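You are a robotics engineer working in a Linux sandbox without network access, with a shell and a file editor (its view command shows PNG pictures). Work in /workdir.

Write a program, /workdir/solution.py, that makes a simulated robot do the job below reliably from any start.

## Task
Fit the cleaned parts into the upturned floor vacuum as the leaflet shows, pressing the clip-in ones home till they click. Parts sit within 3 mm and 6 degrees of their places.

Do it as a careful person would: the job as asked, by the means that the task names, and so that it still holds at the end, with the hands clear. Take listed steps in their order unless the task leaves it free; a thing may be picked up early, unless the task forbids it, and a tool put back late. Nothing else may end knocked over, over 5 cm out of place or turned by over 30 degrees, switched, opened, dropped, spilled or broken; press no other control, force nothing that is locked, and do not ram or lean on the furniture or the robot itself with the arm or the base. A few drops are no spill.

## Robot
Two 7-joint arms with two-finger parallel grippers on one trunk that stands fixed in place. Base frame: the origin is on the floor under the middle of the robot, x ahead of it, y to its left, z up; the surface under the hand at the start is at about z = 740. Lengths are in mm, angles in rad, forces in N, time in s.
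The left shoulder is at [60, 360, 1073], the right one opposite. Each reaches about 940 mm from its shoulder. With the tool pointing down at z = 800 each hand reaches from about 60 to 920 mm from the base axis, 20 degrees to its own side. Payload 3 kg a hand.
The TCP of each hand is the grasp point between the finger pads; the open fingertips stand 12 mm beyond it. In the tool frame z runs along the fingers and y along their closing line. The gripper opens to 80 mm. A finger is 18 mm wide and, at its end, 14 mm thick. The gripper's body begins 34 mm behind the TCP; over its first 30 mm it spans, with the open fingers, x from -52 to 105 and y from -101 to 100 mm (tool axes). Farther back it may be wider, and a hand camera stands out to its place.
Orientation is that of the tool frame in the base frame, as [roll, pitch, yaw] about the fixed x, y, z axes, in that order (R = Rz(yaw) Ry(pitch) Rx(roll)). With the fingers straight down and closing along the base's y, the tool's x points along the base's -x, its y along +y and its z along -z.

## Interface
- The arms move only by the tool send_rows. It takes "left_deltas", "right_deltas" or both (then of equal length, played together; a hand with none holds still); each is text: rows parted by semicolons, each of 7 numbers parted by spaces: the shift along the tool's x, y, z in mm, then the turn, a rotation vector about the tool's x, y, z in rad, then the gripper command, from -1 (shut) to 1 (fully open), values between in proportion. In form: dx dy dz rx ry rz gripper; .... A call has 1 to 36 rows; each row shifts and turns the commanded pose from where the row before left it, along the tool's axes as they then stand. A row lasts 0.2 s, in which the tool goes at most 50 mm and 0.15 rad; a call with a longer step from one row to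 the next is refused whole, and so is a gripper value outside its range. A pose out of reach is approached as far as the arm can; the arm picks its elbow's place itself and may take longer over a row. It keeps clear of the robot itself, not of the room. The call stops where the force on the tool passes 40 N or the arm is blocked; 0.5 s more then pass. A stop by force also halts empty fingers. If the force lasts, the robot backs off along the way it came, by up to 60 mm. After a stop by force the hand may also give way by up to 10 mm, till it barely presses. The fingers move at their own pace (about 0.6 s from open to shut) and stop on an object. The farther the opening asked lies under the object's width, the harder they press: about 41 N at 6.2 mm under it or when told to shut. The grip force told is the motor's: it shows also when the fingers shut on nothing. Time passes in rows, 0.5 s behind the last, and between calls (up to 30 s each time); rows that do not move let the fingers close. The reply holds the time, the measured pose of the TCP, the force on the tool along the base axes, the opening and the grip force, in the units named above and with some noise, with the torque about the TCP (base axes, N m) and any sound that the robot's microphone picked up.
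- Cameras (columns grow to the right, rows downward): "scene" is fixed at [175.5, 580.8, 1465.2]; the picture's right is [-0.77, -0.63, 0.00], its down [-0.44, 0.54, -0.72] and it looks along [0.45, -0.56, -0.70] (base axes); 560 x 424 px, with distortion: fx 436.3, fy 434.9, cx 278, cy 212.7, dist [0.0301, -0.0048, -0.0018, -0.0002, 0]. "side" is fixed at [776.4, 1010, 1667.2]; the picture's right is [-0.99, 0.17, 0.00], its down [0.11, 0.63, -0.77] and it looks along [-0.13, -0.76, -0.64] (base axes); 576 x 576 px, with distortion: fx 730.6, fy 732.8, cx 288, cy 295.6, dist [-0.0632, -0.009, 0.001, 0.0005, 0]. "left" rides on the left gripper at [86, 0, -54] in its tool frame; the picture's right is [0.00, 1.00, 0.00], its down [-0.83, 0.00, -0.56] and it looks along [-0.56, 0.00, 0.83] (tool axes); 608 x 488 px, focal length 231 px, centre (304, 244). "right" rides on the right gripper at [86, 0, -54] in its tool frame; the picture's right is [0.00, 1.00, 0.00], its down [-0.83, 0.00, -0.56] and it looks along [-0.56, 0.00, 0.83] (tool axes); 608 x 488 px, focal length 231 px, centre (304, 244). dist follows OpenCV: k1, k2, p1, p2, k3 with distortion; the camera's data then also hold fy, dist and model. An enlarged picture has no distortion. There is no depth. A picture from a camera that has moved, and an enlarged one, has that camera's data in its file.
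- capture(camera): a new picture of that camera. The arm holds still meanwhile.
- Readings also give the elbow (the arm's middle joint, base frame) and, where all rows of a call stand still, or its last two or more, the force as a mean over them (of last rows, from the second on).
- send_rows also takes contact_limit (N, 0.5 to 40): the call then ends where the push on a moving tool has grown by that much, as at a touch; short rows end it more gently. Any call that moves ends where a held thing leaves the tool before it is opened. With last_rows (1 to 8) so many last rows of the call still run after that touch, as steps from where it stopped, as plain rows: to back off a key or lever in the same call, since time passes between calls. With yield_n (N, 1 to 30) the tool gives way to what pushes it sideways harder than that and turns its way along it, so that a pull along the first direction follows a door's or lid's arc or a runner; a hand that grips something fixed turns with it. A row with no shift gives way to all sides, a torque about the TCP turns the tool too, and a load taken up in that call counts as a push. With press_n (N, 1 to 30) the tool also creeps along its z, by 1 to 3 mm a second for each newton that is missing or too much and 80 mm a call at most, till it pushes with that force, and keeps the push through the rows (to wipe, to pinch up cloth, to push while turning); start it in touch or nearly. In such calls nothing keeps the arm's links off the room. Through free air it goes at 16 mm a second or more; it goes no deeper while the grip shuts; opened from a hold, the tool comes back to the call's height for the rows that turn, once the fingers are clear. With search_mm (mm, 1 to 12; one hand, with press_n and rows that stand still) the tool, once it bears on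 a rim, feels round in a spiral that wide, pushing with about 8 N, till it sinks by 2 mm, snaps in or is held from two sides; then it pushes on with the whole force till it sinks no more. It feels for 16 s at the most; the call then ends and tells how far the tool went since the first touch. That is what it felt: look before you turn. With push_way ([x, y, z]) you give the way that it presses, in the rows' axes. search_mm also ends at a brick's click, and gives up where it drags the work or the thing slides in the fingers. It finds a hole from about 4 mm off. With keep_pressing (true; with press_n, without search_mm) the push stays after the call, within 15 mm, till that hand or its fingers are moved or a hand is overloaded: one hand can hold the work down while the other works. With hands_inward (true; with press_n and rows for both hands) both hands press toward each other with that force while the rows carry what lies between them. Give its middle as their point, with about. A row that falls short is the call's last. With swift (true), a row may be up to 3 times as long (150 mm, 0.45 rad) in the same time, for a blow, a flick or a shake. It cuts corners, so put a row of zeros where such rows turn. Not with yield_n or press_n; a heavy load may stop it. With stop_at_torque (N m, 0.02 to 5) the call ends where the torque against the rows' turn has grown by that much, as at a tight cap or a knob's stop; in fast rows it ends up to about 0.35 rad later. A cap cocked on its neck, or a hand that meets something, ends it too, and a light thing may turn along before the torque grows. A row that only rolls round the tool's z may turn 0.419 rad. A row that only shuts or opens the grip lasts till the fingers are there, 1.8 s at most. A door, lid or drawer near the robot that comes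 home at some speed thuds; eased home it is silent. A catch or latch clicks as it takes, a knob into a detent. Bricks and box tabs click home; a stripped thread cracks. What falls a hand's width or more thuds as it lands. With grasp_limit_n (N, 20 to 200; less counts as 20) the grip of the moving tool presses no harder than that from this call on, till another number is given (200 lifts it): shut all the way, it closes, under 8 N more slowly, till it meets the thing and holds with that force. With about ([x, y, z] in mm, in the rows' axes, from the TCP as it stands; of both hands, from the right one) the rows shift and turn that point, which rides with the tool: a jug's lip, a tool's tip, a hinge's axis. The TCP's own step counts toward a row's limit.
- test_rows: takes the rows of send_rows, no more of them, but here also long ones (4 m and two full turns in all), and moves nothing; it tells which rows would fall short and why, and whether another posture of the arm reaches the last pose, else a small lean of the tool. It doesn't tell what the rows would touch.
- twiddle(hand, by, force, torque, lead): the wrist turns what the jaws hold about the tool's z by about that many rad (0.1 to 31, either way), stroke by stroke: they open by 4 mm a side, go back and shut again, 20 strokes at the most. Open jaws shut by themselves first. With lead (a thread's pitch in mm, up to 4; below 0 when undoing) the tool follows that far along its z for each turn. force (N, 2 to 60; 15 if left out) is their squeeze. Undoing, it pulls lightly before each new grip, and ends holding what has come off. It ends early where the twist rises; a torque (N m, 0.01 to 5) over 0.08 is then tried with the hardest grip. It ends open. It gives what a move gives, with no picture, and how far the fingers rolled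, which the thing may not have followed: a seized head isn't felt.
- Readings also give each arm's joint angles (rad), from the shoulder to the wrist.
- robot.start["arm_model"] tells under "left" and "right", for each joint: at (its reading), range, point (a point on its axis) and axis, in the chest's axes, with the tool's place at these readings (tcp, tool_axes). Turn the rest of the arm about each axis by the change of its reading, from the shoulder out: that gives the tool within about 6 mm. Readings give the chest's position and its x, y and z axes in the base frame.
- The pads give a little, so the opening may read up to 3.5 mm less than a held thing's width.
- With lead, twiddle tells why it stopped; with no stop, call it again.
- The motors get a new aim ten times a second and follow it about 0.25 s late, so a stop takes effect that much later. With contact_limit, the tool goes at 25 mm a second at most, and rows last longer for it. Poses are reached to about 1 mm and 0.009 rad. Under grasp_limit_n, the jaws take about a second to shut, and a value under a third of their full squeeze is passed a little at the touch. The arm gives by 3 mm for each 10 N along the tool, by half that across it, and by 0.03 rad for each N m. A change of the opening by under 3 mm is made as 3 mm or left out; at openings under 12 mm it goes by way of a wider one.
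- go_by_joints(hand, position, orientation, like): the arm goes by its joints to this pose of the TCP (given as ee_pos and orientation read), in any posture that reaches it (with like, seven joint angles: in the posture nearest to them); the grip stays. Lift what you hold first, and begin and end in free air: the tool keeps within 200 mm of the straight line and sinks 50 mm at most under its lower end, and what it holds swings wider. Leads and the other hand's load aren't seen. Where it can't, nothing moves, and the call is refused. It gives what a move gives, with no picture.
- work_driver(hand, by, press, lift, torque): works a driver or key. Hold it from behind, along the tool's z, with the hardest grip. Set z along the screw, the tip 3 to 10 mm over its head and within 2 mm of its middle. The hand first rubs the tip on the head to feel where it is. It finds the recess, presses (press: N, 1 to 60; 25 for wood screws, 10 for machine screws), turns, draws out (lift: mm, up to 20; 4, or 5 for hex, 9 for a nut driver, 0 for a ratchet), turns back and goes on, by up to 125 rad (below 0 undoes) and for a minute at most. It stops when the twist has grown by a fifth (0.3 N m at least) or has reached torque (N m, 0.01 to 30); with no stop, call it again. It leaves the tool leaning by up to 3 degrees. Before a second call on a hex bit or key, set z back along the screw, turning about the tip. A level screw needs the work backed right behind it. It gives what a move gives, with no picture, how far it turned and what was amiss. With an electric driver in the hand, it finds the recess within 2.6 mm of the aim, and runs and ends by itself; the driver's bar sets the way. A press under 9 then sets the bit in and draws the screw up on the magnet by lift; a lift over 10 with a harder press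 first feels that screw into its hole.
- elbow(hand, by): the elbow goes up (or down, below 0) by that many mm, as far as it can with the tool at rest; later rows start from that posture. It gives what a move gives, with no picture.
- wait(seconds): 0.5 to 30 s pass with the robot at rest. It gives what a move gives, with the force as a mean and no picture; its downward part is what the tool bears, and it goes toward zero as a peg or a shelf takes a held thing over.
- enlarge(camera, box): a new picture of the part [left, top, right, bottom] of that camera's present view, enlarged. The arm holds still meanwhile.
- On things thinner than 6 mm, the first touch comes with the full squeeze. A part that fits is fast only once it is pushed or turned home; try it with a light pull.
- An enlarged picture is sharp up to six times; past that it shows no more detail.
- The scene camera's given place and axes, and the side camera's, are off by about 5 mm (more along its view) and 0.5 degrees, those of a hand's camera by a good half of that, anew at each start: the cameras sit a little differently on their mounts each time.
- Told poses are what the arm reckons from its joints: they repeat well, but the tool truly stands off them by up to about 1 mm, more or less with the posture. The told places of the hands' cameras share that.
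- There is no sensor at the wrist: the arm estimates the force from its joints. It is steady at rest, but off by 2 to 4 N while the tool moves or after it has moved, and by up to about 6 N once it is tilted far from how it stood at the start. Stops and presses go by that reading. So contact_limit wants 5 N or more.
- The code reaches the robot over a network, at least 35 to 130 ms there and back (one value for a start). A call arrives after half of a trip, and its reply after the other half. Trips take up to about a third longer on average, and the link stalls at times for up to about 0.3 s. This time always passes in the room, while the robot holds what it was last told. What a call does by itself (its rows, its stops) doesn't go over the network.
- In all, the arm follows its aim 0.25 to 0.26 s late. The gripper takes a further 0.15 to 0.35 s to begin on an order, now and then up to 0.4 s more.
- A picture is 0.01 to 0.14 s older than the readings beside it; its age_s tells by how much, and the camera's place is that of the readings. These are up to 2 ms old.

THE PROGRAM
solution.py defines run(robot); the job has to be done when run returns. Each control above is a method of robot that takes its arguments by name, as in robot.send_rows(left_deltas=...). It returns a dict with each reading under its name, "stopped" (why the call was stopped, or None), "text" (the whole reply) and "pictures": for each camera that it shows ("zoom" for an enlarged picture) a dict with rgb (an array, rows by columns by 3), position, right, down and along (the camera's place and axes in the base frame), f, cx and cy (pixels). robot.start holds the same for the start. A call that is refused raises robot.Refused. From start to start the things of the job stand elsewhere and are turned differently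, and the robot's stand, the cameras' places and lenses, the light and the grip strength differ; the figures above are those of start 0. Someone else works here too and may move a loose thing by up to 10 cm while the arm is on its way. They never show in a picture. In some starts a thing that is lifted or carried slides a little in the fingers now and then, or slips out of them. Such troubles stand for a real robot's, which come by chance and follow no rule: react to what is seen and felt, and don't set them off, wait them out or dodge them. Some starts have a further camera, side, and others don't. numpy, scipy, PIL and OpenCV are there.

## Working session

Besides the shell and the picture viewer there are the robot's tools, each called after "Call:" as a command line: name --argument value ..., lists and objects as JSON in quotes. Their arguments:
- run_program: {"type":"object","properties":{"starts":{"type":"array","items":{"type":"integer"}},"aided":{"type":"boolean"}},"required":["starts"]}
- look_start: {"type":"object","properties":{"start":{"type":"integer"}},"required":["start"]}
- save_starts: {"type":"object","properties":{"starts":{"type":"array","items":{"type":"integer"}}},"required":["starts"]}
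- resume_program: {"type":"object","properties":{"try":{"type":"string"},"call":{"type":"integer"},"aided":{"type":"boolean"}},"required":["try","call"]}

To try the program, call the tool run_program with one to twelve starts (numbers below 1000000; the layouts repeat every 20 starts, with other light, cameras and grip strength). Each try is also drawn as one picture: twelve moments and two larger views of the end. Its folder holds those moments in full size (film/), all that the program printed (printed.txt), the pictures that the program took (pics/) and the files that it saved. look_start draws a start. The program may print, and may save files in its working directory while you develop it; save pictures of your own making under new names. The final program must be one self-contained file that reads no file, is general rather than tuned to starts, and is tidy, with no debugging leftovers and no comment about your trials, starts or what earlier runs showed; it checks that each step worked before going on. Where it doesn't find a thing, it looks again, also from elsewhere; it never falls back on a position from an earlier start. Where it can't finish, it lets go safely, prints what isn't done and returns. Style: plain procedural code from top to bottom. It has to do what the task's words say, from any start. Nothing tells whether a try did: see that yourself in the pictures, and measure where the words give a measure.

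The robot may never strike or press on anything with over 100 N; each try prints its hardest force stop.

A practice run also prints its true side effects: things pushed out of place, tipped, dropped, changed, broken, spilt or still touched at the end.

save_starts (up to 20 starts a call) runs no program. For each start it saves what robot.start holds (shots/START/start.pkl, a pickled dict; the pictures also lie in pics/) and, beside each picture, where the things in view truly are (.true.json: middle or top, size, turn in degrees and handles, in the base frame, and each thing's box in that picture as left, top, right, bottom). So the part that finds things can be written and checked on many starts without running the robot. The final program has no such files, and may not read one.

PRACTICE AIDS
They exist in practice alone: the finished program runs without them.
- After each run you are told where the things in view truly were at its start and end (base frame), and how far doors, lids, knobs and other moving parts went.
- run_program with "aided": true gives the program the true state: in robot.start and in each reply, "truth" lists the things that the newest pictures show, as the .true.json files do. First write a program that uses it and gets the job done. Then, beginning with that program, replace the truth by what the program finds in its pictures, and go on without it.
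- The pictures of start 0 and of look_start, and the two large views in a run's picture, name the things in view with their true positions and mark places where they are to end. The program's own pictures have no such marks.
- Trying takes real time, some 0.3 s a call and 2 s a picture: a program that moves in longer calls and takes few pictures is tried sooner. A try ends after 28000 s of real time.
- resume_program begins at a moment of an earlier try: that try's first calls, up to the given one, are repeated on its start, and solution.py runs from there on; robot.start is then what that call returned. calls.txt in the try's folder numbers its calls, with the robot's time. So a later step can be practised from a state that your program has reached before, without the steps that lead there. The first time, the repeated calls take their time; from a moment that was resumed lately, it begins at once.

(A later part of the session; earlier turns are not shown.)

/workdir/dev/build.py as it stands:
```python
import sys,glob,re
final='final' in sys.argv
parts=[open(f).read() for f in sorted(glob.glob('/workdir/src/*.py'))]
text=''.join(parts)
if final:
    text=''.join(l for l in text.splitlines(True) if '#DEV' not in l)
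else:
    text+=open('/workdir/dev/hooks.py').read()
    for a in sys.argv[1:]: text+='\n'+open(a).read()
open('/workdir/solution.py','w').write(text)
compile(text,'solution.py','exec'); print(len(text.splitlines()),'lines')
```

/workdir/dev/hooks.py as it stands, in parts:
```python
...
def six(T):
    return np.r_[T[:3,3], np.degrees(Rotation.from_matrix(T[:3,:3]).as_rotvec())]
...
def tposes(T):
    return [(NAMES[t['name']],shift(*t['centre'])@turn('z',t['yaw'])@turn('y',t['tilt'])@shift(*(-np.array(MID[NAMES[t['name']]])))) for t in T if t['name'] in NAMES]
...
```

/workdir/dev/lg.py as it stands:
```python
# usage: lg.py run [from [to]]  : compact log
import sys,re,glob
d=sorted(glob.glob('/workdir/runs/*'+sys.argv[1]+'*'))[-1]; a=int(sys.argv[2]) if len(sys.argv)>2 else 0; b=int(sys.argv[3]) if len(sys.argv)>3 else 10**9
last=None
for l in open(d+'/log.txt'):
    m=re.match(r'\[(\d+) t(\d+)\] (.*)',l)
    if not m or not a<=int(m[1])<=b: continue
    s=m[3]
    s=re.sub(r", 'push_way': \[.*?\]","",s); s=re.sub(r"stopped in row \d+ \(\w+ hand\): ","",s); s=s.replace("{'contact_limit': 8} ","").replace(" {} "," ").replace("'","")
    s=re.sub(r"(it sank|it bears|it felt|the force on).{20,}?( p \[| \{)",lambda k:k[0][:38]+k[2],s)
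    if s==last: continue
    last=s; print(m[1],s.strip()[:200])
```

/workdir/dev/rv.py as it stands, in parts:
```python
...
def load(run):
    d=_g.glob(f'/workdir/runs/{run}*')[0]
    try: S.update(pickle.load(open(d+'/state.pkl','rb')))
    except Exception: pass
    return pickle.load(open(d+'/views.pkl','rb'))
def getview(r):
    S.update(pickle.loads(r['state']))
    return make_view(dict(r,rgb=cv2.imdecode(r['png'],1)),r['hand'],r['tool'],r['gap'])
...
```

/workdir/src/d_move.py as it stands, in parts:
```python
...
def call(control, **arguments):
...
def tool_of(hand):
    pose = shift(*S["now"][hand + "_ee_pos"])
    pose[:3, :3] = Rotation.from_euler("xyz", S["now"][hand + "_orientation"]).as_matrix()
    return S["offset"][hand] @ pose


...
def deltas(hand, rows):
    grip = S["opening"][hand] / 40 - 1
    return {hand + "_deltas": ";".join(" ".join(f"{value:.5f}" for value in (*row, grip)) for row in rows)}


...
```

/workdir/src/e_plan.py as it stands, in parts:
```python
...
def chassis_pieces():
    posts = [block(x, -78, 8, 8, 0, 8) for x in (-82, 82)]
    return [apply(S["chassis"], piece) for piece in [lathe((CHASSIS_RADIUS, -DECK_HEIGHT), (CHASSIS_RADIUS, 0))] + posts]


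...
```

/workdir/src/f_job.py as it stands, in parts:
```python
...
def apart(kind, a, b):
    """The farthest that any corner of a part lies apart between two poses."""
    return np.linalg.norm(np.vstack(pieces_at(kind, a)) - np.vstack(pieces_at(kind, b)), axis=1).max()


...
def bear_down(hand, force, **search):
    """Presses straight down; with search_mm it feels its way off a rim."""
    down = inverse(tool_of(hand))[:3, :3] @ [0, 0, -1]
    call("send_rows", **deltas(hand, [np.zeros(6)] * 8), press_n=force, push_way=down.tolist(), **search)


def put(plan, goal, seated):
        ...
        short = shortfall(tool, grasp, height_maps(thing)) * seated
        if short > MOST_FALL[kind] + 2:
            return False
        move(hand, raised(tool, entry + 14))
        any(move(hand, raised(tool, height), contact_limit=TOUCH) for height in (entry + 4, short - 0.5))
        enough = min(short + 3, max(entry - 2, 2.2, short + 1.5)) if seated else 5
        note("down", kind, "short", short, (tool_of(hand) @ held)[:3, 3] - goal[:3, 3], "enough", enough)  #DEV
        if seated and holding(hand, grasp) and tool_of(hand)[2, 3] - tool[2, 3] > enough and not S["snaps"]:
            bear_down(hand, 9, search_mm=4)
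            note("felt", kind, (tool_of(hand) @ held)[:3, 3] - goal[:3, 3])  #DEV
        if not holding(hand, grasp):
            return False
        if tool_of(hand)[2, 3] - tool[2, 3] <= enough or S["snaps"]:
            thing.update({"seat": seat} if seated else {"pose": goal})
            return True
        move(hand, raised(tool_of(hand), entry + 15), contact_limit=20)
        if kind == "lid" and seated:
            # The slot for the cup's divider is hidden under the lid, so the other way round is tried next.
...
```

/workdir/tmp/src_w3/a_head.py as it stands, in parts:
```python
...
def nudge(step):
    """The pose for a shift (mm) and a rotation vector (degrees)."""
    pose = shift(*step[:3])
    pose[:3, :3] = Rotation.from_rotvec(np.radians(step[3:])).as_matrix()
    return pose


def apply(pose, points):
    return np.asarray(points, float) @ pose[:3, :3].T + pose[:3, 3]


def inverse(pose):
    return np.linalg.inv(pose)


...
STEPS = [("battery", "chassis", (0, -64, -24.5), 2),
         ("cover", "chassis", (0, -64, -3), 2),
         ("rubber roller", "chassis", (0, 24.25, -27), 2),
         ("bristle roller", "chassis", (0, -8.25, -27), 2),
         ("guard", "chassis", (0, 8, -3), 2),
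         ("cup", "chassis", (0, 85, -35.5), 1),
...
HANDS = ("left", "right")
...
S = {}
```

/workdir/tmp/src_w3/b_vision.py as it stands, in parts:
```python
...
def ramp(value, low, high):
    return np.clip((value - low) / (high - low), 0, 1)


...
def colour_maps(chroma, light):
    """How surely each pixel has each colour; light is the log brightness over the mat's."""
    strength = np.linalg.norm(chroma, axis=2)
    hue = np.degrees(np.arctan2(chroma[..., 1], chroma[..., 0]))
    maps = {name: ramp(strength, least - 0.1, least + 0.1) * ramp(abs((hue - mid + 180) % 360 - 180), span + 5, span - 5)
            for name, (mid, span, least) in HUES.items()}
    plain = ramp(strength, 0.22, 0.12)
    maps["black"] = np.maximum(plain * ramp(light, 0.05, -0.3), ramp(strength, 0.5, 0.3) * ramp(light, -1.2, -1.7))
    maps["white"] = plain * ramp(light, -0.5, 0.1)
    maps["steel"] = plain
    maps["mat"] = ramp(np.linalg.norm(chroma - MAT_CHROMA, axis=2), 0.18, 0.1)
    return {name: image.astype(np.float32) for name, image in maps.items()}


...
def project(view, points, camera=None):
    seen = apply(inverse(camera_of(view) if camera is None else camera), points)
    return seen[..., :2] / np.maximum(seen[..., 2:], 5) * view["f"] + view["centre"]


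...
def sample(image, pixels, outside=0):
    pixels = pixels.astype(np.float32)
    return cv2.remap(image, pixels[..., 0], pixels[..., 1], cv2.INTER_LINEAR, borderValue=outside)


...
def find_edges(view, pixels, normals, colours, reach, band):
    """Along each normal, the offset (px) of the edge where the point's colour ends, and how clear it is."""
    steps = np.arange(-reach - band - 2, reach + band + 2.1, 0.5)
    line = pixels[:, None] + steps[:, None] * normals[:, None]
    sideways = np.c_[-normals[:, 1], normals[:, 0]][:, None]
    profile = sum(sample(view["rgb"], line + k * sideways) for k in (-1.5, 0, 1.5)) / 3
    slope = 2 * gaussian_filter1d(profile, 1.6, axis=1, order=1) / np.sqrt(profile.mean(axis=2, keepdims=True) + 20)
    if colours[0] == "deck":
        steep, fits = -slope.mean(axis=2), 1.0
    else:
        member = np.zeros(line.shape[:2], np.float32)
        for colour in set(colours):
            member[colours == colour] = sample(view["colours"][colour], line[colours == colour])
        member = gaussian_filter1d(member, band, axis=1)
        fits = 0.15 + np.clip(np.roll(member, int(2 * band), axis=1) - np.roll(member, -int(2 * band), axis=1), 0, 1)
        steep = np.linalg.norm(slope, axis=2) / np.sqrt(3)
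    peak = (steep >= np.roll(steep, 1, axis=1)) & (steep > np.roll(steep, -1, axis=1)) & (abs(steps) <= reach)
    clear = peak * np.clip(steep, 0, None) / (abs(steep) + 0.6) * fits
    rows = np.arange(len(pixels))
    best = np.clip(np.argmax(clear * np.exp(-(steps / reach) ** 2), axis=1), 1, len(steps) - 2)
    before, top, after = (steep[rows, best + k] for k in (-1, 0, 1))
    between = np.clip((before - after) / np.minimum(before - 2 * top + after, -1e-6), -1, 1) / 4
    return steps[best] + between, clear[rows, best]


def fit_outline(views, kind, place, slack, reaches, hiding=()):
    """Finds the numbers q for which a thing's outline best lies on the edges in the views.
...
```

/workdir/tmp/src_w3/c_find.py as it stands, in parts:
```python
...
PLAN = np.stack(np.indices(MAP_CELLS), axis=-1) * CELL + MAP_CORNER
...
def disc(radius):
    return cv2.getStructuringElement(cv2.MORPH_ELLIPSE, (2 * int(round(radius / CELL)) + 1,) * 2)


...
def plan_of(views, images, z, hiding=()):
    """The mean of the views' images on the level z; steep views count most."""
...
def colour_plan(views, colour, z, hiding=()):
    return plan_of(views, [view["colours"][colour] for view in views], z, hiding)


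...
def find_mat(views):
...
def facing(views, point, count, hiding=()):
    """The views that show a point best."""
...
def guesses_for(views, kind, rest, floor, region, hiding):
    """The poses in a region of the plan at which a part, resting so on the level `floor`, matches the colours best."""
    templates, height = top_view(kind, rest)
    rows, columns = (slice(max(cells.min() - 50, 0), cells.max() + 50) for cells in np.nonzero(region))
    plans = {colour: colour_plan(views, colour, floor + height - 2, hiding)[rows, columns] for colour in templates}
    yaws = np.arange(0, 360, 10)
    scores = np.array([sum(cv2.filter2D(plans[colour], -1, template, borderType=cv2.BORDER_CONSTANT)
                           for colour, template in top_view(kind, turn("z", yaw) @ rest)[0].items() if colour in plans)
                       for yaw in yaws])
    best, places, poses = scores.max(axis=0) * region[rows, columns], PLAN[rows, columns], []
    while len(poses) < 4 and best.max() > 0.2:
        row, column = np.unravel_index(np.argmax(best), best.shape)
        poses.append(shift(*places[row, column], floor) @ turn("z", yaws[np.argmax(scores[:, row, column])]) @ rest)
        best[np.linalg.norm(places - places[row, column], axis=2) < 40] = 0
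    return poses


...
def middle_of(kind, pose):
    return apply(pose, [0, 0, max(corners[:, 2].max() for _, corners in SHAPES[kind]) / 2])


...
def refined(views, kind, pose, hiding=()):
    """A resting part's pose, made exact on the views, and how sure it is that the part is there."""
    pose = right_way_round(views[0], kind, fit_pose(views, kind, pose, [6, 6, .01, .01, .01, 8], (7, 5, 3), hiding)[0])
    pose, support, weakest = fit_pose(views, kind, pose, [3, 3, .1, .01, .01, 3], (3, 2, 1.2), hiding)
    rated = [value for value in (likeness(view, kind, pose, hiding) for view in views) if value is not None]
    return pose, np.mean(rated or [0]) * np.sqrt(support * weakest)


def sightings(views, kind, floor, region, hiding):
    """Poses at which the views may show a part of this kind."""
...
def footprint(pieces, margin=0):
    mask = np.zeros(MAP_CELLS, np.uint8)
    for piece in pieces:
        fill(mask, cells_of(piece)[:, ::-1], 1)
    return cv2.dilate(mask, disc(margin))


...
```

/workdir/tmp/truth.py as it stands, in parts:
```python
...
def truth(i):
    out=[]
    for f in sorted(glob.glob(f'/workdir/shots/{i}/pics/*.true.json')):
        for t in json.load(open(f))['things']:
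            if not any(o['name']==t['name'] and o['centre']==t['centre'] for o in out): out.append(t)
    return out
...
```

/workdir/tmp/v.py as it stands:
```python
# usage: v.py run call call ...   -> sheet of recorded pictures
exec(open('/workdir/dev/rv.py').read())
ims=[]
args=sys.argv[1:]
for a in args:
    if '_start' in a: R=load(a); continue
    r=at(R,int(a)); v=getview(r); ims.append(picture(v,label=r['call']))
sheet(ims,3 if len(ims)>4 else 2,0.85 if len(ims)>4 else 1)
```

```bash
cd /workdir && python3 dev/lg.py 016_start42 | grep -v -E " chassis \[|pressed|snap|held .* slid \[[^]]*\] [0-9.]+  gap|leaflet|gripped|last look .* (0\.[4-9][0-9]*|1.0)$" | cut -c1-170; grep survey runs/016_start41/log.txt | head -1
```

```text
40 chassis found 0.92 [(np.float32(-0.212), 0.73), (np.float32(-0.091), 0.34)]
52 calibrated right 10 [0.3,0.1,-5.9,0,0,0.2,-1.9,2.5,-0.4,0.3,-0.1,-0.3] 0.92 [554.7,116.9,798.5,0,0,-89.0]
66 calibrated left 10 [0.1,1,-0.2,0,0,0,-1.5,0.6,5.4,0.3,0.2,0.1] 0.91 [555.8,116.8,798.3,0.1,-0.1,-89.0]
71 closer battery [458.5,-318.6,740.5] 0.8
74 closer brush [795.6,-179.7,740.5] 0.89
74 survey [554.7,116.9,798.5,0,0,-89.0] lid:0.85@345,-186 cover:0.79@608,-242 wheel:0.77@739,485 cup:0.63@424,-134 rubber roller:0.60@407,364 bristle roller:0.60@336,111 
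78 ===== battery left [0,1.8,24.9,-11.8,-11.8,-89.4] [490.8,115.8,773.9] True 8.05
97 down battery short 14.17 [0.5,0.9,13.3] enough 17.17
110 ===== cover right [0,0,17,0,0,180.0] [490.7,115.5,795.5] True 1.13
125 held cover still [0,-0.9,0.0] 0.24 slid [-0.1,0.3,3.5,0.1] 0.91 SLID gap 10.9
129 TOUCH p [491.5,115.6,818.5] F [-0.5,-1,3.0] gap 10.9
129 down cover short 0.0 [0.4,-0.1,2.7] enough 2.2
130 {press_n: 9, search_mm: 4} it sank and bears again, or is held fr {the right tool went since the first touch: [0.1, -0.9, 0.0]} p [491.6,114.6,818.3] F [-1.3,2.2,1.5]
130 felt cover [0.5,-0.9,2.5]
138 TOUCH p [491.3,115.3,818.2] F [-0.2,-0.6,2.8] gap 10.9
138 down cover short 0.0 [0.2,-0.1,2.6] enough 2.2
139 {press_n: 9, search_mm: 4} it sank and bears again, or is held fr {the right tool went since the first touch: [-0.2, -1.7, 0.1]} p [491.1,113.8,818.1] F [-0.1,-0.4,2.
139 felt cover [0,-1.5,2.5]
147 TOUCH p [491.4,113.7,818.2] F [1.3,1,3.0] gap 10.9
147 down cover short 0.0 [0.2,-0.3,2.7] enough 2.2
148 {press_n: 9, search_mm: 4} it sank and bears again, or is held fr {the right tool went since the first touch: [-1.0, -1.3, 0.2]} p [490.7,112.8,818.1] F [1.6,1.9,1.6]
148 felt cover [-0.5,-1.1,2.6]
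156 TOUCH p [491.3,113.3,818.2] F [-1.5,-1.5,3.0] gap 10.9
156 down cover short 0.0 [0,-0.1,2.6] enough 2.2
157 {press_n: 9, search_mm: 4} it sank and bears again, or is held fr {the right tool went since the first touch: [-1.1, -1.3, 0.2]} p [490.2,112.1,818.4] F [0.3,0.6,1.8]
157 felt cover [-1,-1.1,2.8]
164 down cover short 0.0 [0.1,-0.2,0.8] enough 5
168 ===== cover right [0,0,17,0,0,0.0] [490.2,113.9,795.5] True 0.63
187 TOUCH p [490.1,114.7,814.6] F [-0.3,0.2,2.8] gap 11.2
187 down cover short 0.0 [-0.5,0.9,1.8] enough 2.2
201 ===== rubber roller right [-1.8,0,23.4,0,-15,0.0] [578.3,115.8,771.6] True 5.56
212 pick failed 26.9
252 chassis found 0.91 [(np.float32(-0.238), 0.84), (np.float32(-0.094), 0.32)]
257 closer brush [795.8,-179.8,740.5] 0.89
257 survey [553.8,115.2,798.8,0,0,-88.4] lid:0.76@345,-186 wheel:0.72@739,485 wheel:0.70@654,388 bristle roller:0.63@336,111 rubber roller:0.61@400,304 cup:0.60@424,-134 
259 ===== rubber roller right [0,0,21.5,0,0,0.0] [578,115.9,771.8] True 3.72
271 {contact_limit: 12} the held thing left the tool p [399.9,303.8,787.2] F [-0.4,-0.5,0.0] gap 0.0
271 pick failed 0.0
311 chassis found 0.92 [(np.float32(-0.232), 0.81), (np.float32(-0.097), 0.34)]
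316 closer brush [795.8,-179.7,740.5] 0.88
316 survey [553.9,115.4,798.8,0,0,-88.5] lid:0.81@345,-186 wheel:0.81@739,485 rubber roller:0.63@406,304 wheel:0.61@654,388 cup:0.48@424,-134 brush:0.45@356,-35 caster:0.
318 ===== rubber roller right [0,0,21.5,0,0,180.0] [578.2,116.1,771.8] True 6.33
338 down rubber roller short 18.99 [-0.2,-0.4,17.9] enough 21.99
356 ===== bristle roller right [69.5,0,32,0,0,0.0] [545.6,114.9,771.4] True 10.85
375 TOUCH p [543.9,185.4,827.7] F [0.9,1.3,1.1] gap 27.2
375 down bristle roller short 8.63 [-0.2,0.5,23.5] enough 11.63
376 {press_n: 9, search_mm: 4} it sank and bears again, or is held fr {the right tool went since the first touch: [-0.1, -0.1, -16.9]} p [543.8,185.5,810.8] F [0.2,-0.4,3
376 felt bristle roller [0.1,0.5,6.7]
396 ===== guard left [1.8,36,17.9,0,15,0.0] [562,115.2,795.8] True 2.48
411 held guard still [-0.5,0,0.1] 0.42 slid [-1.3,0,6.2,-0.6] 0.96 SLID gap 8.7
415 down guard short 0.0 [0,-0.1,0.1] enough 2.2
429 ===== cup left [13.6,0,42,0,0,-90.0] [638.9,117.2,762.9] True 5.31
448 down cup short 5.98 [-0.4,0.7,5.9] enough 8.98
459 ===== filter left [0,0,37,0,0,90.0] [639.7,81.3,765.3] True 3.52
465 ===== filter left [0,0,37,0,0,-90.0] [639.7,81.3,765.3] True 3.52
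484 down filter short 18.05 [0.5,0.2,18.1] enough 21.05
495 ===== lid left [-1.8,0,18.4,-23.5,0,178.5] [638.5,117.5,801.5] True 2.02
510 held lid still [0,-1.1,0.0] 0.36 slid [-1.2,0.2,3.8,-0.3] 0.82 SLID gap 48.8
514 down lid short 0.0 [0.6,0.2,1.8] enough 3.0
529 ===== wheel left [0,1.8,51.9,-11.8,11.8,89.4] [558.8,219.4,763.9] True 5.73
548 down wheel short 6.63 [-0.2,0,6.6] enough 9.63
562 ===== wheel left [-4,0,30.3,-69.3,-69.3,69.3] [637.2,303.8,755.5] False 25.26
580 down wheel short 0.0 [0.2,0.1,0.3] enough 5
584 ===== wheel left [-8,0,24,-85.9,0,158.2] [640,-196,740.5] False 12.7
598 the held thing left the tool {heard: thud} p [631.5,-167,866.3] F [0.2,2,0.2] gap 18.3
598 LOST wheel 18.3 [630.7,-166.9,866.4]
638 chassis found 0.84 [(np.float32(-0.237), 0.58), (np.float32(-0.101), 0.31)]
638 survey [554,115.4,798.6,0,0,-88.5] wheel:0.83@614,-116 caster:0.51@513,-135 brush:0.50@356,-35 brush:0.25@796,-180  []
640 ===== wheel right [-8,0,24,-127.3,0,127.3] [618,-73.7,755.5] False 22.88
658 down wheel short 0.0 [-0.1,0.1,0.6] enough 5
662 ===== wheel right [-8,0,24,-85.9,0,158.2] [618,-104,740.5] False 12.57
681 down wheel short 0.0 [-0.2,0.2,0.3] enough 5
685 ===== wheel right [0,0,50,0,0,90.0] [564.8,11.6,764.6] True 1.2
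698 {contact_limit: 12} the held thing left the tool p [617.6,-104.1,815.2] F [0.6,2.1,0.7] gap 0.0
698 pick failed 0.0
738 chassis found 0.85 [(np.float32(-0.227), 0.59), (np.float32(-0.099), 0.33)]
743 closer brush [795.7,-179.5,740.5] 0.89
743 survey [553.6,115.3,798.8,0,0,-88.5] wheel:0.63@631,-103 brush:0.44@357,-35 caster:0.38@513,-135 brush:0.89@796,-179  []
745 ===== wheel right [0,0,50,0,0,-90.0] [564.3,11.6,764.8] True 1.2
764 down wheel short 6.0 [0.1,-0.6,5.3] enough 9.0
778 ===== caster right [-5.5,0,26,0,-90,0] [610.9,-141.3,752.5] False 12.74
796 down caster short 0.0 [0.1,-0.2,-0.3] enough 5
800 ===== caster right [-5.5,0,26,-85.9,0,158.2] [440.8,111.9,785.9] True 1.26
804 last look caster [0.5,1.7,0.0] 1.05 0.35
811 pick failed 22.7
852 chassis found 0.83 [(np.float32(-0.232), 0.61), (np.float32(-0.098), 0.33)]
857 closer brush [795.2,-179.6,740.5] 0.89
857 survey [554.1,115.6,798.8,0,0,-88.4] caster:0.52@610,-140 brush:0.48@356,-35 brush:0.89@795,-180  []
859 ===== caster right [-5.5,0,26,0,-57,0.0] [441.1,112.5,785.8] True 3.42
878 down caster short 2.74 [0.1,0.3,2.0] enough 5.74
882 test_rows: right hand would fall short: row 3, 4, 5 (row 3: joint 5, 6 at its end (1 is at the shoulder); short by 2.0 mm and 0.122 rad; no clear posture reaches the 
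883 test_rows: right hand would fall short: row 4, 5 (row 4: joint 5, 6, 7 at its end (1 is at the shoulder); short by 68.0 mm and 0.349 rad; no clear posture reaches the
884 test_rows: right hand would fall short: row 2, 3, 4, 5 (row 2: joint 5, 6 at its end (1 is at the shoulder); short by 24.0 mm and 0.087 rad; no clear posture reaches 
885 test_rows: right hand would fall short: row 4, 5 (row 4: joint 5, 6, 7 at its end (1 is at the shoulder); short by 110.0 mm and 0.279 rad; no clear posture reaches th
886 test_rows: right hand would fall short: row 2, 3, 4, 5 (row 2: joint 5, 6 at its end (1 is at the shoulder); short by 3.0 mm and 0.14 rad; another posture of the arm 
887 test_rows: right hand would fall short: row 3, 4, 5 (row 3: joint 5, 6 at its end (1 is at the shoulder); short by 1.0 mm and 0.506 rad; another posture of the arm re
888 test_rows: right hand would fall short: row 2, 3, 4, 5 (row 2: joint 6 at its end (1 is at the shoulder); short by 56.0 mm and 0.262 rad; another posture of the arm r
889 test_rows: right hand would fall short: row 3, 4, 5 (row 3: joint 5, 6 at its end (1 is at the shoulder); short by 2.0 mm and 0.297 rad; another posture of the arm re
900 ===== brush right [-3.3,-5.6,15.5,0,0,60.0] [473.9,194.6,798.6] True 0.16
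919 down brush short 0.0 [0.6,-0.4,0.9] enough 3.0
933 ===== brush right [-2.3,4.1,17.4,7.9,13.6,-59.6] [478.4,31.4,798.7] True 1.5
948 held brush still [-0.1,0.9,-0.2] 0.58 slid [-1.5,0.9,-0.2,-0.9] 0.93 SLID gap 23.0
952 down brush short 0.0 [-0.1,0.7,0.7] enough 3.0
966 real seconds 1076.65
[71 t115] survey [521.2,166.9,798,0,0.1,-91.2] wheel:0.88@310,454 lid:0.85@462,-60 cover:0.84@542,-215 wheel:0.83@619,451 rubber roller:0.70@361,348 bristle roller:0.62@315,171 cup:0.61@370,-76 battery:0.53@539,-30 brush:0.46@627,-24 guard:0.45@478,441 filter:0.42@304,-165 caster:0.37@295,-97 brush:0.89@722,-194  []
```

```bash
cd /workdir && grep -h "search_mm" runs/016_start4*/log.txt | cut -c130-420 | sed -n '1p;2p;6p'; python3 tmp/v.py 016_start41 496 500 526 016_start42 804 811 874
```

```text
he left tool went since the first touch': [0.7, 0.8, -0.1]} p [608.2,166.7,825.1] F [-1.1,2.3,8.1] gap 49.0
opped in row 8 (right hand): it sank and bears again, or is held from two sides {'the right tool went since the first touch': [0.1, -0.9, 0.0]} p [491.6,114.6,818.3] F [-1.3,2.2,1.5] gap 10.9
topped in row 8 (right hand): it sank and bears again, or is held from two sides {'the right tool went since the first touch': [-0.1, -0.1, -16.9]} p [543.8,185.5,810.8] F [0.2,-0.4,3.7] gap 27.2
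```

View /workdir/tmp/a.png

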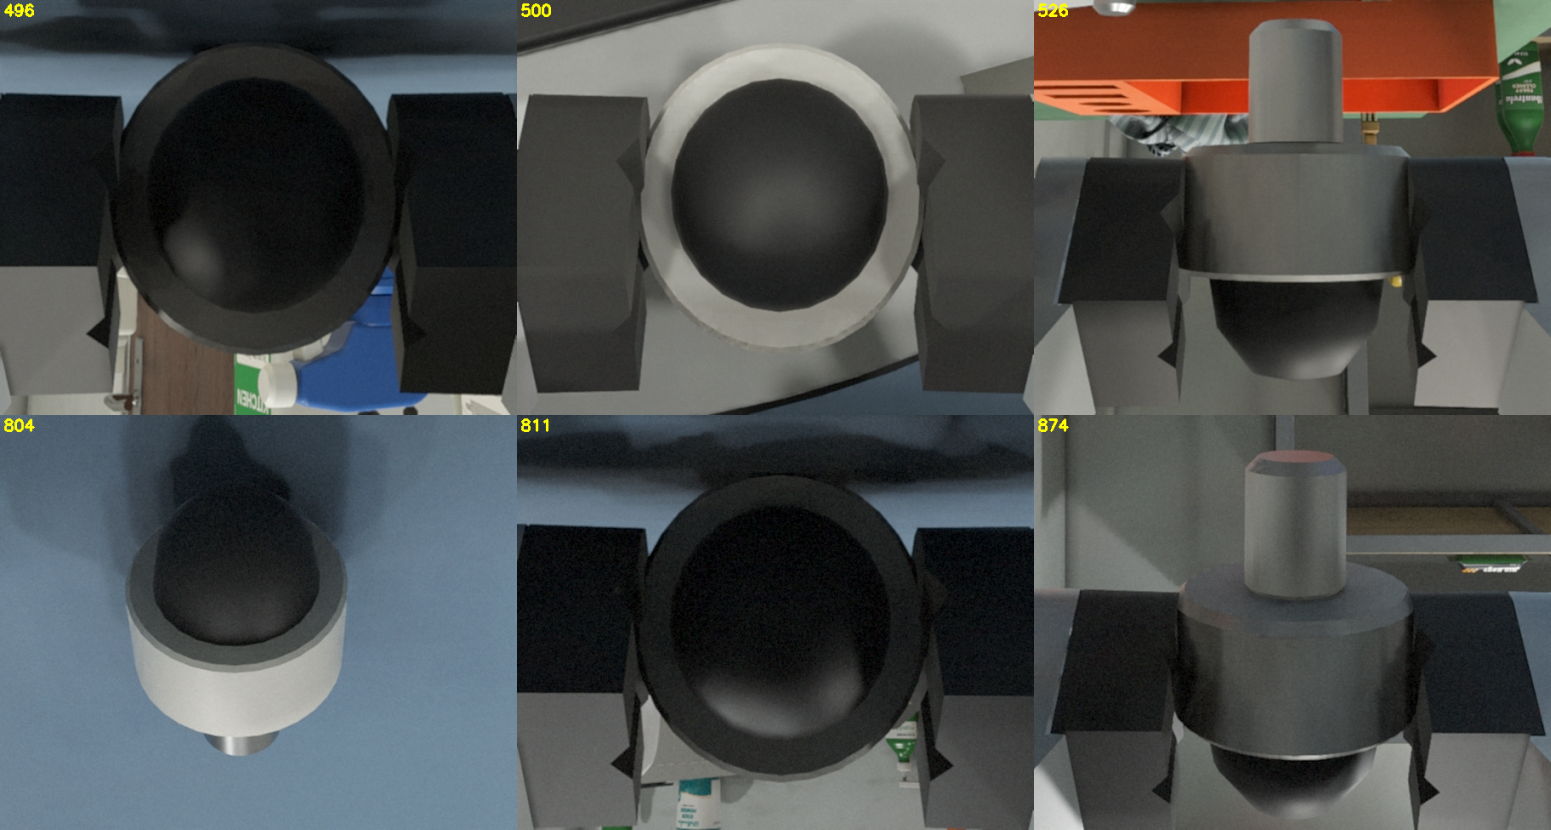

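```bash
cd /workdir && cat tmp/t4.py tmp/truth.py | head -60; python3 - <<'EOF'
def sub(path, a, b):
    t=open(path).read(); assert t.count(a)==1,(path,a,t.count(a)); open(path,'w').write(t.replace(a,b))
b='src/b_vision.py'; f='src/f_job.py'
sub(b,'''        fits = 0.15 + np.clip(np.roll(member, int(2 * band), axis=1) - np.roll(member, -int(2 * band), axis=1), 0, 1)
''','''        fits = np.clip(np.roll(member, int(2 * band), axis=1) - np.roll(member, -int(2 * band), axis=1), 0, 1)
        fits += np.where(np.isin(colours, ("white", "steel")), 0.4, 0.15)[:, None]
''')
sub(f,'''    """Presses straight down; with search_mm it feels its way off a rim."""
    down = inverse(tool_of(hand))[:3, :3] @ [0, 0, -1]
    call("send_rows", **deltas(hand, [np.zeros(6)] * 8), press_n=force, push_way=down.tolist(), **search)
''','''    """Presses straight down; with search_mm it feels its way off a rim and returns whether it has sunk in."""
    down = inverse(tool_of(hand))[:3, :3] @ [0, 0, -1]
    reply = call("send_rows", **deltas(hand, [np.zeros(6)] * 8), press_n=force, push_way=down.tolist(), **search)
    return "sank" in str(reply["stopped"])
''')
sub(f,'''            bear_down(hand, 9, search_mm=4)
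''','''            enough += 2 * (bear_down(hand, 9, search_mm=4) and kind != "lid")
''')
EOF
```

```text
exec(open('/workdir/dev/rv.py').read())
import time
ims=[]
for st in sys.argv[1:]:
    t0=time.time()
    R=load(f'011_start{st}'); views=[getview(r) for r in R]
    S.update(table=740.,things=[],log=[]); S['mat']=find_mat(views)
    S['chassis']=find_chassis(views); T=tposes(truth(int(st)%20))
    print(st,'chassis err',six(inverse([p for k,p in T if k=='chassis'][0])@S['chassis']).round(1))
    for h in HANDS:
        vs=[v for v in views if v['hand']==h]; ch=[p for k,p in T if k=='chassis'][0]
        q,_=fit_outline(vs,'chassis',lambda q,v:(ch,v['told']@nudge(q)),[3,3,3,.4,.4,.4],(7,5,3,2)); S['mount'][h]=nudge(q); S['chassis']=ch
    find_parts(views,[s[0] for s in STEPS])
    def err(th):
        k=th['kind']; return min(((np.linalg.norm(middle_of(k,p)-middle_of(k,th['pose'])),angle_between(p,th['pose'])) for kk,p in T if kk==k))
    print('  ',len(S['things']),' '.join(f"{t['kind'][:4]}:{t['sure']:.2f}({err(t)[0]:.0f},{err(t)[1]:.0f})" for t in S['things']))
    print('   false:',' '.join(f"{t['kind'][:4]}:{t['sure']:.2f}/{t['over']:.1f}" for t in S['log'] if t['sure']>0.12 and not any(t['pose'] is u['pose'] for u in S['things'])))
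    t1=time.time(); H=map_clutter(views); print('   secs',round(t1-t0,1),round(time.time()-t1,1))
    rgb=np.dstack([plan_of(views,[v['rgb'][...,k] for v in views],745) for k in (2,1,0)]).astype(np.uint8)
    hm=cv2.applyColorMap(np.clip(H*1.2,0,255).astype(np.uint8),cv2.COLORMAP_JET); hm[H==0]=rgb[H==0]
    for t in S['things']:
        c,_=cv2.findContours(footprint(pieces_at(t['kind'],t['pose'])),cv2.RETR_LIST,cv2.CHAIN_APPROX_NONE); cv2.drawContours(hm,c,-1,(255,0,255),1)
    ims.append(np.ascontiguousarray(hm[::-1,::-1]))
sheet(ims,2,1.0 if len(ims)<5 else 0.6)
import json,glob
def truth(i):
    out=[]
    for f in sorted(glob.glob(f'/workdir/shots/{i}/pics/*.true.json')):
        for t in json.load(open(f))['things']:
            if not any(o['name']==t['name'] and o['centre']==t['centre'] for o in out): out.append(t)
    return out
if __name__=='__main__':
    import collections
    d=collections.defaultdict(list)
    for i in range(20):
        for t in truth(i):
            d[t['name']].append((i,t))
    for n in d:
        print(n, set(tuple(t['size']) for i,t in d[n]), set(k for i,t in d[n] for k in t))
        print('   ', ' '.join(f"{i}:({t['centre'][0]:.0f},{t['centre'][1]:.0f},{t['centre'][2]:.0f},y{t['yaw']:.0f},t{t['tilt']})" for i,t in d[n]))
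```

```bash
cd /workdir && cat > tmp/t11.py <<'EOF'
# detection test on recorded surveys: true and false sightings with their sure
exec(open('/workdir/dev/rv.py').read())
import time
note=lambda *a:None
for run in sys.argv[1:]:
    st=int(run.split('start')[1]); R=load(run); R=[r for r in R if r['call']<=41][:12]; views=[getview(r) for r in R]
    S['offset']=dict.fromkeys(HANDS,np.eye(4)); S['mount']=dict.fromkeys(HANDS,np.eye(4))
    S.update(table=740.,things=[]); S['mat']=find_mat(views)
    T=tposes(truth(st%20)); ch=[p for k,p in T if k=='chassis'][0]
    for h in HANDS:
        vs=[v for v in views if v['hand']==h]
        q,_,_=fit_outline(vs,'chassis',lambda q,v:(ch,v['told']@nudge(q)),[3,3,3,.4,.4,.4],(7,5,3,2)); S['mount'][h]=nudge(q); S['chassis']=ch
    region = cv2.dilate(S["mat"], disc(100)) & (1 - footprint(chassis_pieces(), 4))
    tr,fa=[],[]
    for kind in sorted({s[0] for s in STEPS}):
        found=sightings(views,kind,740.,region,chassis_pieces())
        for k,p in T:
            if k==kind:
                c=[t['sure'] for t in found if apart(k,t['pose'],p)<1e9 and np.linalg.norm(middle_of(k,p)-middle_of(k,t['pose']))<(14 if k=='brush' else 8)]
                tr.append((max(c or [-1]),kind))
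        for t in found:
            if t['sure']>0.1 and min(np.linalg.norm(middle_of(k,p)[:2]-middle_of(kind,t['pose'])[:2]) for k,p in T)>35: fa.append((t['sure'],kind))
    print(st,'true',' '.join(f'{k[:4]}:{s:.2f}' for s,k in sorted(tr)[:4]),[round(s,2) for s,k in tr if k in('caster','filter')],'| false',' '.join(f'{k[:4]}:{s:.2f}' for s,k in sorted(fa)[::-1][:5]),flush=True)
EOF
(python3 tmp/t11.py 011_start20 011_start22 011_start26 011_start30 011_start31 016_start41 > tmp/o1.txt 2>&1 &  python3 tmp/t11.py 011_start33 011_start36 011_start37 011_start38 011_start39 012_start58 > tmp/o2.txt 2>&1; wait); cat tmp/o1.txt tmp/o2.txt
```

```text
Traceback (most recent call last):
  File "/workdir/tmp/t11.py", line 22, in <module>
    if t['sure']>0.1 and min(np.linalg.norm(middle_of(k,p)[:2]-middle_of(kind,t['pose'])[:2]) for k,p in T)>35: fa.append((t['sure'],kind))
                         ~~~^^^^^^^^^^^^^^^^^^^^^^^^^^^^^^^^^^^^^^^^^^^^^^^^^^^^^^^^^^^^^^^^^^^^^^^^^^^^^^^
  File "/workdir/tmp/t11.py", line 22, in <genexpr>
    if t['sure']>0.1 and min(np.linalg.norm(middle_of(k,p)[:2]-middle_of(kind,t['pose'])[:2]) for k,p in T)>35: fa.append((t['sure'],kind))
                                            ~~~~~~~~~^^^^^
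  File "<string>", line 144, in middle_of
KeyError: 'chassis'
Traceback (most recent call last):
  File "/workdir/tmp/t11.py", line 22, in <module>
    if t['sure']>0.1 and min(np.linalg.norm(middle_of(k,p)[:2]-middle_of(kind,t['pose'])[:2]) for k,p in T)>35: fa.append((t['sure'],kind))
                         ~~~^^^^^^^^^^^^^^^^^^^^^^^^^^^^^^^^^^^^^^^^^^^^^^^^^^^^^^^^^^^^^^^^^^^^^^^^^^^^^^^
  File "/workdir/tmp/t11.py", line 22, in <genexpr>
    if t['sure']>0.1 and min(np.linalg.norm(middle_of(k,p)[:2]-middle_of(kind,t['pose'])[:2]) for k,p in T)>35: fa.append((t['sure'],kind))
                                            ~~~~~~~~~^^^^^
  File "<string>", line 144, in middle_of
KeyError: 'chassis'
```

```bash
cd /workdir && sed -i 's/\[:2\]) for k,p in T)>35/[:2]) for k,p in T if k!="chassis")>35/' tmp/t11.py && export OMP_NUM_THREADS=1 && (python3 tmp/t11.py 011_start20 011_start22 011_start26 011_start30 011_start31 016_start41 > tmp/o1.txt 2>&1 &  python3 tmp/t11.py 011_start33 011_start36 011_start37 011_start38 011_start39 012_start58 > tmp/o2.txt 2>&1; wait); cat tmp/o1.txt tmp/o2.txt
```

```text
20 true filt:-1.00 brus:0.18 brus:0.26 guar:0.45 [np.float64(0.48), -1] | false filt:0.12 cup:0.11
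22 true batt:0.27 brus:0.38 guar:0.47 brus:0.56 [np.float64(0.67), np.float64(0.75)] | false filt:0.15
26 true brus:0.22 cast:0.43 guar:0.46 brus:0.47 [np.float64(0.43), np.float64(0.67)] | false 
30 true brus:0.35 guar:0.37 brus:0.47 filt:0.50 [np.float64(0.63), np.float64(0.5)] | false filt:0.16 cup:0.11
31 true guar:0.41 cast:0.44 brus:0.45 batt:0.55 [np.float64(0.44), np.float64(0.78)] | false 
41 true brus:0.26 cast:0.41 brus:0.44 guar:0.47 [np.float64(0.41), np.float64(0.62)] | false filt:0.14
33 true brus:0.41 brus:0.43 guar:0.43 cast:0.60 [np.float64(0.6), np.float64(0.78)] | false 
36 true brus:0.29 guar:0.44 brus:0.48 cast:0.68 [np.float64(0.68), np.float64(0.84)] | false filt:0.12
37 true brus:0.18 guar:0.35 filt:0.48 brus:0.50 [np.float64(0.62), np.float64(0.48)] | false 
38 true brus:0.09 brus:0.21 guar:0.39 cast:0.48 [np.float64(0.48), np.float64(0.55)] | false 
39 true brus:0.20 brus:0.22 guar:0.44 cast:0.45 [np.float64(0.45), np.float64(0.69)] | false filt:0.11
58 true brus:0.23 guar:0.41 whee:0.45 brus:0.49 [np.float64(0.53), np.float64(0.85)] | false 
```

```bash
cd /workdir && cat > tmp/t12.py <<'EOF'
exec(open('/workdir/dev/rv.py').read())
R=load('011_start20')[:12]; views=[getview(r) for r in R]
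S['offset']=dict.fromkeys(HANDS,np.eye(4)); S['mount']=dict.fromkeys(HANDS,np.eye(4))
S.update(table=740.,things=[]); S['mat']=find_mat(views)
T=tposes(truth(0)); S['chassis']=[p for k,p in T if k=='chassis'][0]
region = cv2.dilate(S["mat"], disc(100)) & (1 - footprint(chassis_pieces(), 4))
p=[p for k,p in T if k=='filter'][0]; print(six(p))
for t in sightings(views,'filter',740.,region,chassis_pieces()): print(six(t['pose']).round(0),t['sure'])
near=facing(views,middle_of('filter',p),4); print(refined(near,'filter',p)[1])
w=colour_plan(views,'white',773); rgb=np.dstack([plan_of(views,[v['rgb'][...,k] for v in views],773) for k in (2,1,0)]).astype(np.uint8)
a=np.ascontiguousarray(np.hstack([rgb[::-1,::-1],np.dstack([255*w[::-1,::-1]]*3).astype(np.uint8)]))
cv2.imwrite('tmp/a.png',a)
EOF
python3 tmp/t12.py
```

```text
[ 499.  -426.   739.5    0.     0.    80. ]
[854. 480. 740.  -0.   0.  86.] 0.09730556622624595
[ 849. -206.  740.    0.   -0.   97.] 0.03921597262367282
[ 497. -426.  740.   -0.    0.   80.] 0.29872460494496567
[845.  -8. 740.   0.  -0.  90.] 0.048477533195598894
0.24238031460310175
```

View /workdir/tmp/a.png

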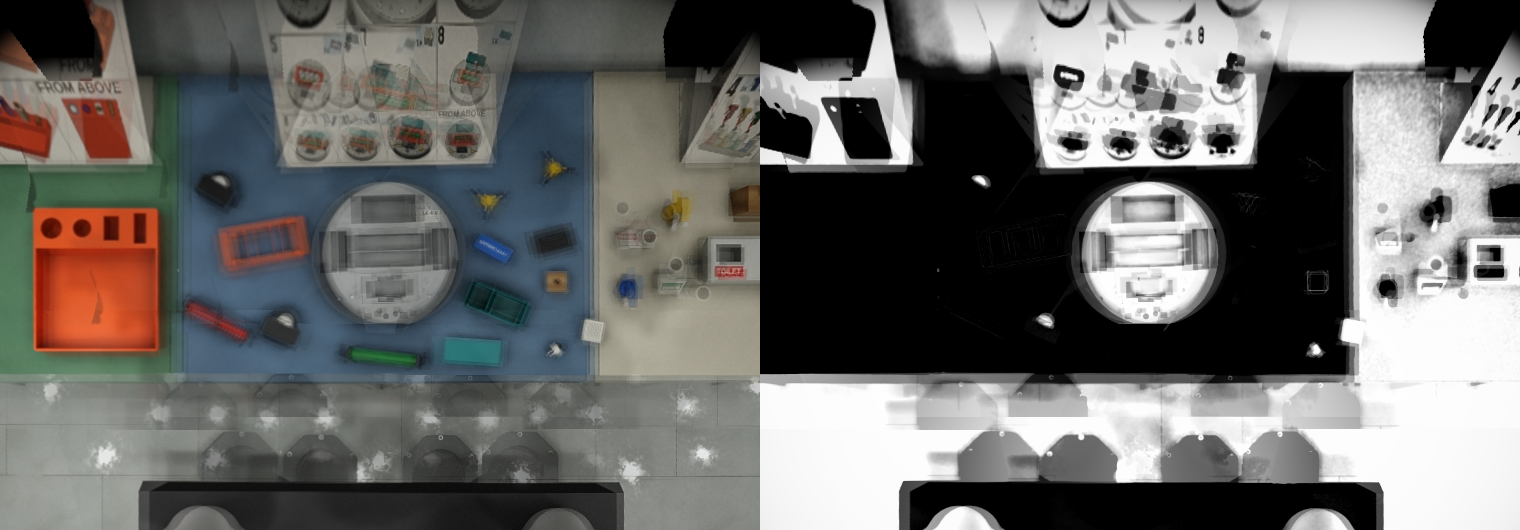

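```bash
cd /workdir && cat > tmp/t13.py <<'EOF'
exec(open('/workdir/dev/rv.py').read())
note=lambda *a:None
for run in sys.argv[1:]:
    st=int(run.split('start')[1]); R=load(run); R=[r for r in R if r['call']<=41][:12]; views=[getview(r) for r in R]
    S['offset']=dict.fromkeys(HANDS,np.eye(4)); S['mount']=dict.fromkeys(HANDS,np.eye(4))
    S.update(table=740.,things=[]); S['mat']=find_mat(views); T=dict(tposes(truth(st%20)))
    right=PLAN[S['mat']>0].min(axis=0)
    def col(p,h=None):
        v=facing(views,p,1)[0]; g=p+np.dstack([*np.meshgrid(np.arange(-8,9,2.),np.arange(-8,9,2.)),np.zeros((9,9))]); px=project(v,g)
        c=sample(v['chroma'],px).reshape(-1,2); return np.r_[np.median(c,axis=0),c[:,1].std(),np.median(sample(v['light'],px))].astype(float).round(2)
    print(st,'beige',col(np.array([right[0]+40,right[1]-40,740])),'filter',col(apply(T['filter'],[0,0,35])),'deck',col(apply(T['chassis'],[-70,-55,0])))
EOF
python3 tmp/t13.py 011_start20 011_start22 011_start26 011_start30 011_start31 016_start41 011_start33 011_start36 011_start37 011_start38 011_start39 012_start58 016_start42 012_start50
```

```text
20 beige [ 0.05 -0.08  0.    0.67] filter [ 0.03 -0.04  0.    0.72] deck [-0.01  0.    0.    0.65]
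22 beige [ 0.04 -0.1   0.    0.71] filter [ 0.02 -0.05  0.    0.79] deck [-0.01  0.    0.    0.56]
26 beige [ 0.04 -0.07  0.    0.65] filter [ 0.02 -0.04  0.    0.34] deck [-0.01  0.01  0.    0.49]
30 beige [ 0.05 -0.08  0.    0.78] filter [ 0.03 -0.04  0.    0.63] deck [ 0.02 -0.03  0.    0.45]
31 beige [ 0.04 -0.09  0.    0.76] filter [ 0.03 -0.04  0.    0.8 ] deck [ 0.   -0.01  0.    0.49]
41 beige [ 0.05 -0.15  0.01  0.19] filter [ 0.03 -0.04  0.    0.72] deck [-0.01  0.01  0.    0.58]
33 beige [ 0.05 -0.09  0.    0.68] filter [ 0.03 -0.04  0.    0.71] deck [ 0.01 -0.01  0.    0.57]
36 beige [ 0.06 -0.11  0.01  0.53] filter [ 0.04 -0.05  0.    0.79] deck [ 0.   -0.01  0.    0.48]
37 beige [ 0.04 -0.12  0.01  0.11] filter [ 0.03 -0.04  0.    0.72] deck [-0.    0.01  0.    0.55]
38 beige [ 0.02 -0.08  0.    0.41] filter [ 0.01 -0.04  0.    0.33] deck [-0.01  0.01  0.    0.54]
39 beige [ 0.04 -0.09  0.01  0.56] filter [ 0.01 -0.04  0.    0.73] deck [-0.01 -0.01  0.    0.54]
58 beige [ 0.04 -0.11  0.    0.37] filter [ 0.02 -0.07  0.01  0.5 ] deck [-0.01  0.    0.    0.51]
42 beige [ 0.07 -0.11  0.    0.7 ] filter [ 0.05 -0.06  0.    0.81] deck [ 0.02 -0.01  0.    0.54]
50 beige [ 0.03 -0.09  0.    0.69] filter [ 0.01 -0.04  0.    0.69] deck [-0.   -0.02  0.    0.53]
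```

```bash
cd /workdir && python3 - <<'EOF'
def sub(path, a, b):
    t=open(path).read(); assert t.count(a)==1,(path,a,t.count(a)); open(path,'w').write(t.replace(a,b))
sub('src/b_vision.py','''maps["white"] = plain * ramp(light, -0.5, 0.1)''','''maps["white"] = plain * ramp(light, -0.5, 0.1) * ramp(chroma[..., 1], -0.125, -0.055)''')
sub('src/c_find.py','while len(poses) < 4 and','while len(poses) < 6 and')
EOF
sed -i 's/\[round(s,2) for s,k in tr/[round(float(s),2) for s,k in tr/' tmp/t11.py
export OMP_NUM_THREADS=1 && (python3 tmp/t11.py 011_start20 011_start22 011_start26 016_start42 > tmp/o1.txt 2>&1 &  python3 tmp/t11.py 011_start36 011_start38  012_start58 012_start50 > tmp/o2.txt 2>&1; wait); cat tmp/o1.txt tmp/o2.txt; python3 dev/build.py
```

```text
20 true brus:0.18 brus:0.26 guar:0.45 cast:0.48 [0.48, 0.64] | false filt:0.14 cup:0.11 cast:0.10
22 true batt:0.27 brus:0.38 guar:0.47 brus:0.56 [0.67, 0.72] | false filt:0.14
26 true brus:0.22 cast:0.43 guar:0.46 brus:0.47 [0.43, 0.67] | false cast:0.13 filt:0.12
42 true brus:0.17 batt:0.21 guar:0.38 brus:0.46 [0.59, 0.62] | false 
36 true brus:0.29 guar:0.44 brus:0.48 cast:0.68 [0.68, 0.83] | false filt:0.13 cove:0.13 filt:0.12
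38 true brus:0.09 brus:0.21 guar:0.39 cast:0.48 [0.48, 0.55] | false cast:0.13
58 true brus:0.23 guar:0.41 whee:0.46 brus:0.49 [0.53, 0.81] | false 
50 true guar:0.37 filt:0.49 brus:0.51 brus:0.57 [0.62, 0.49] | false cup:0.13 filt:0.10
1421 lines
```

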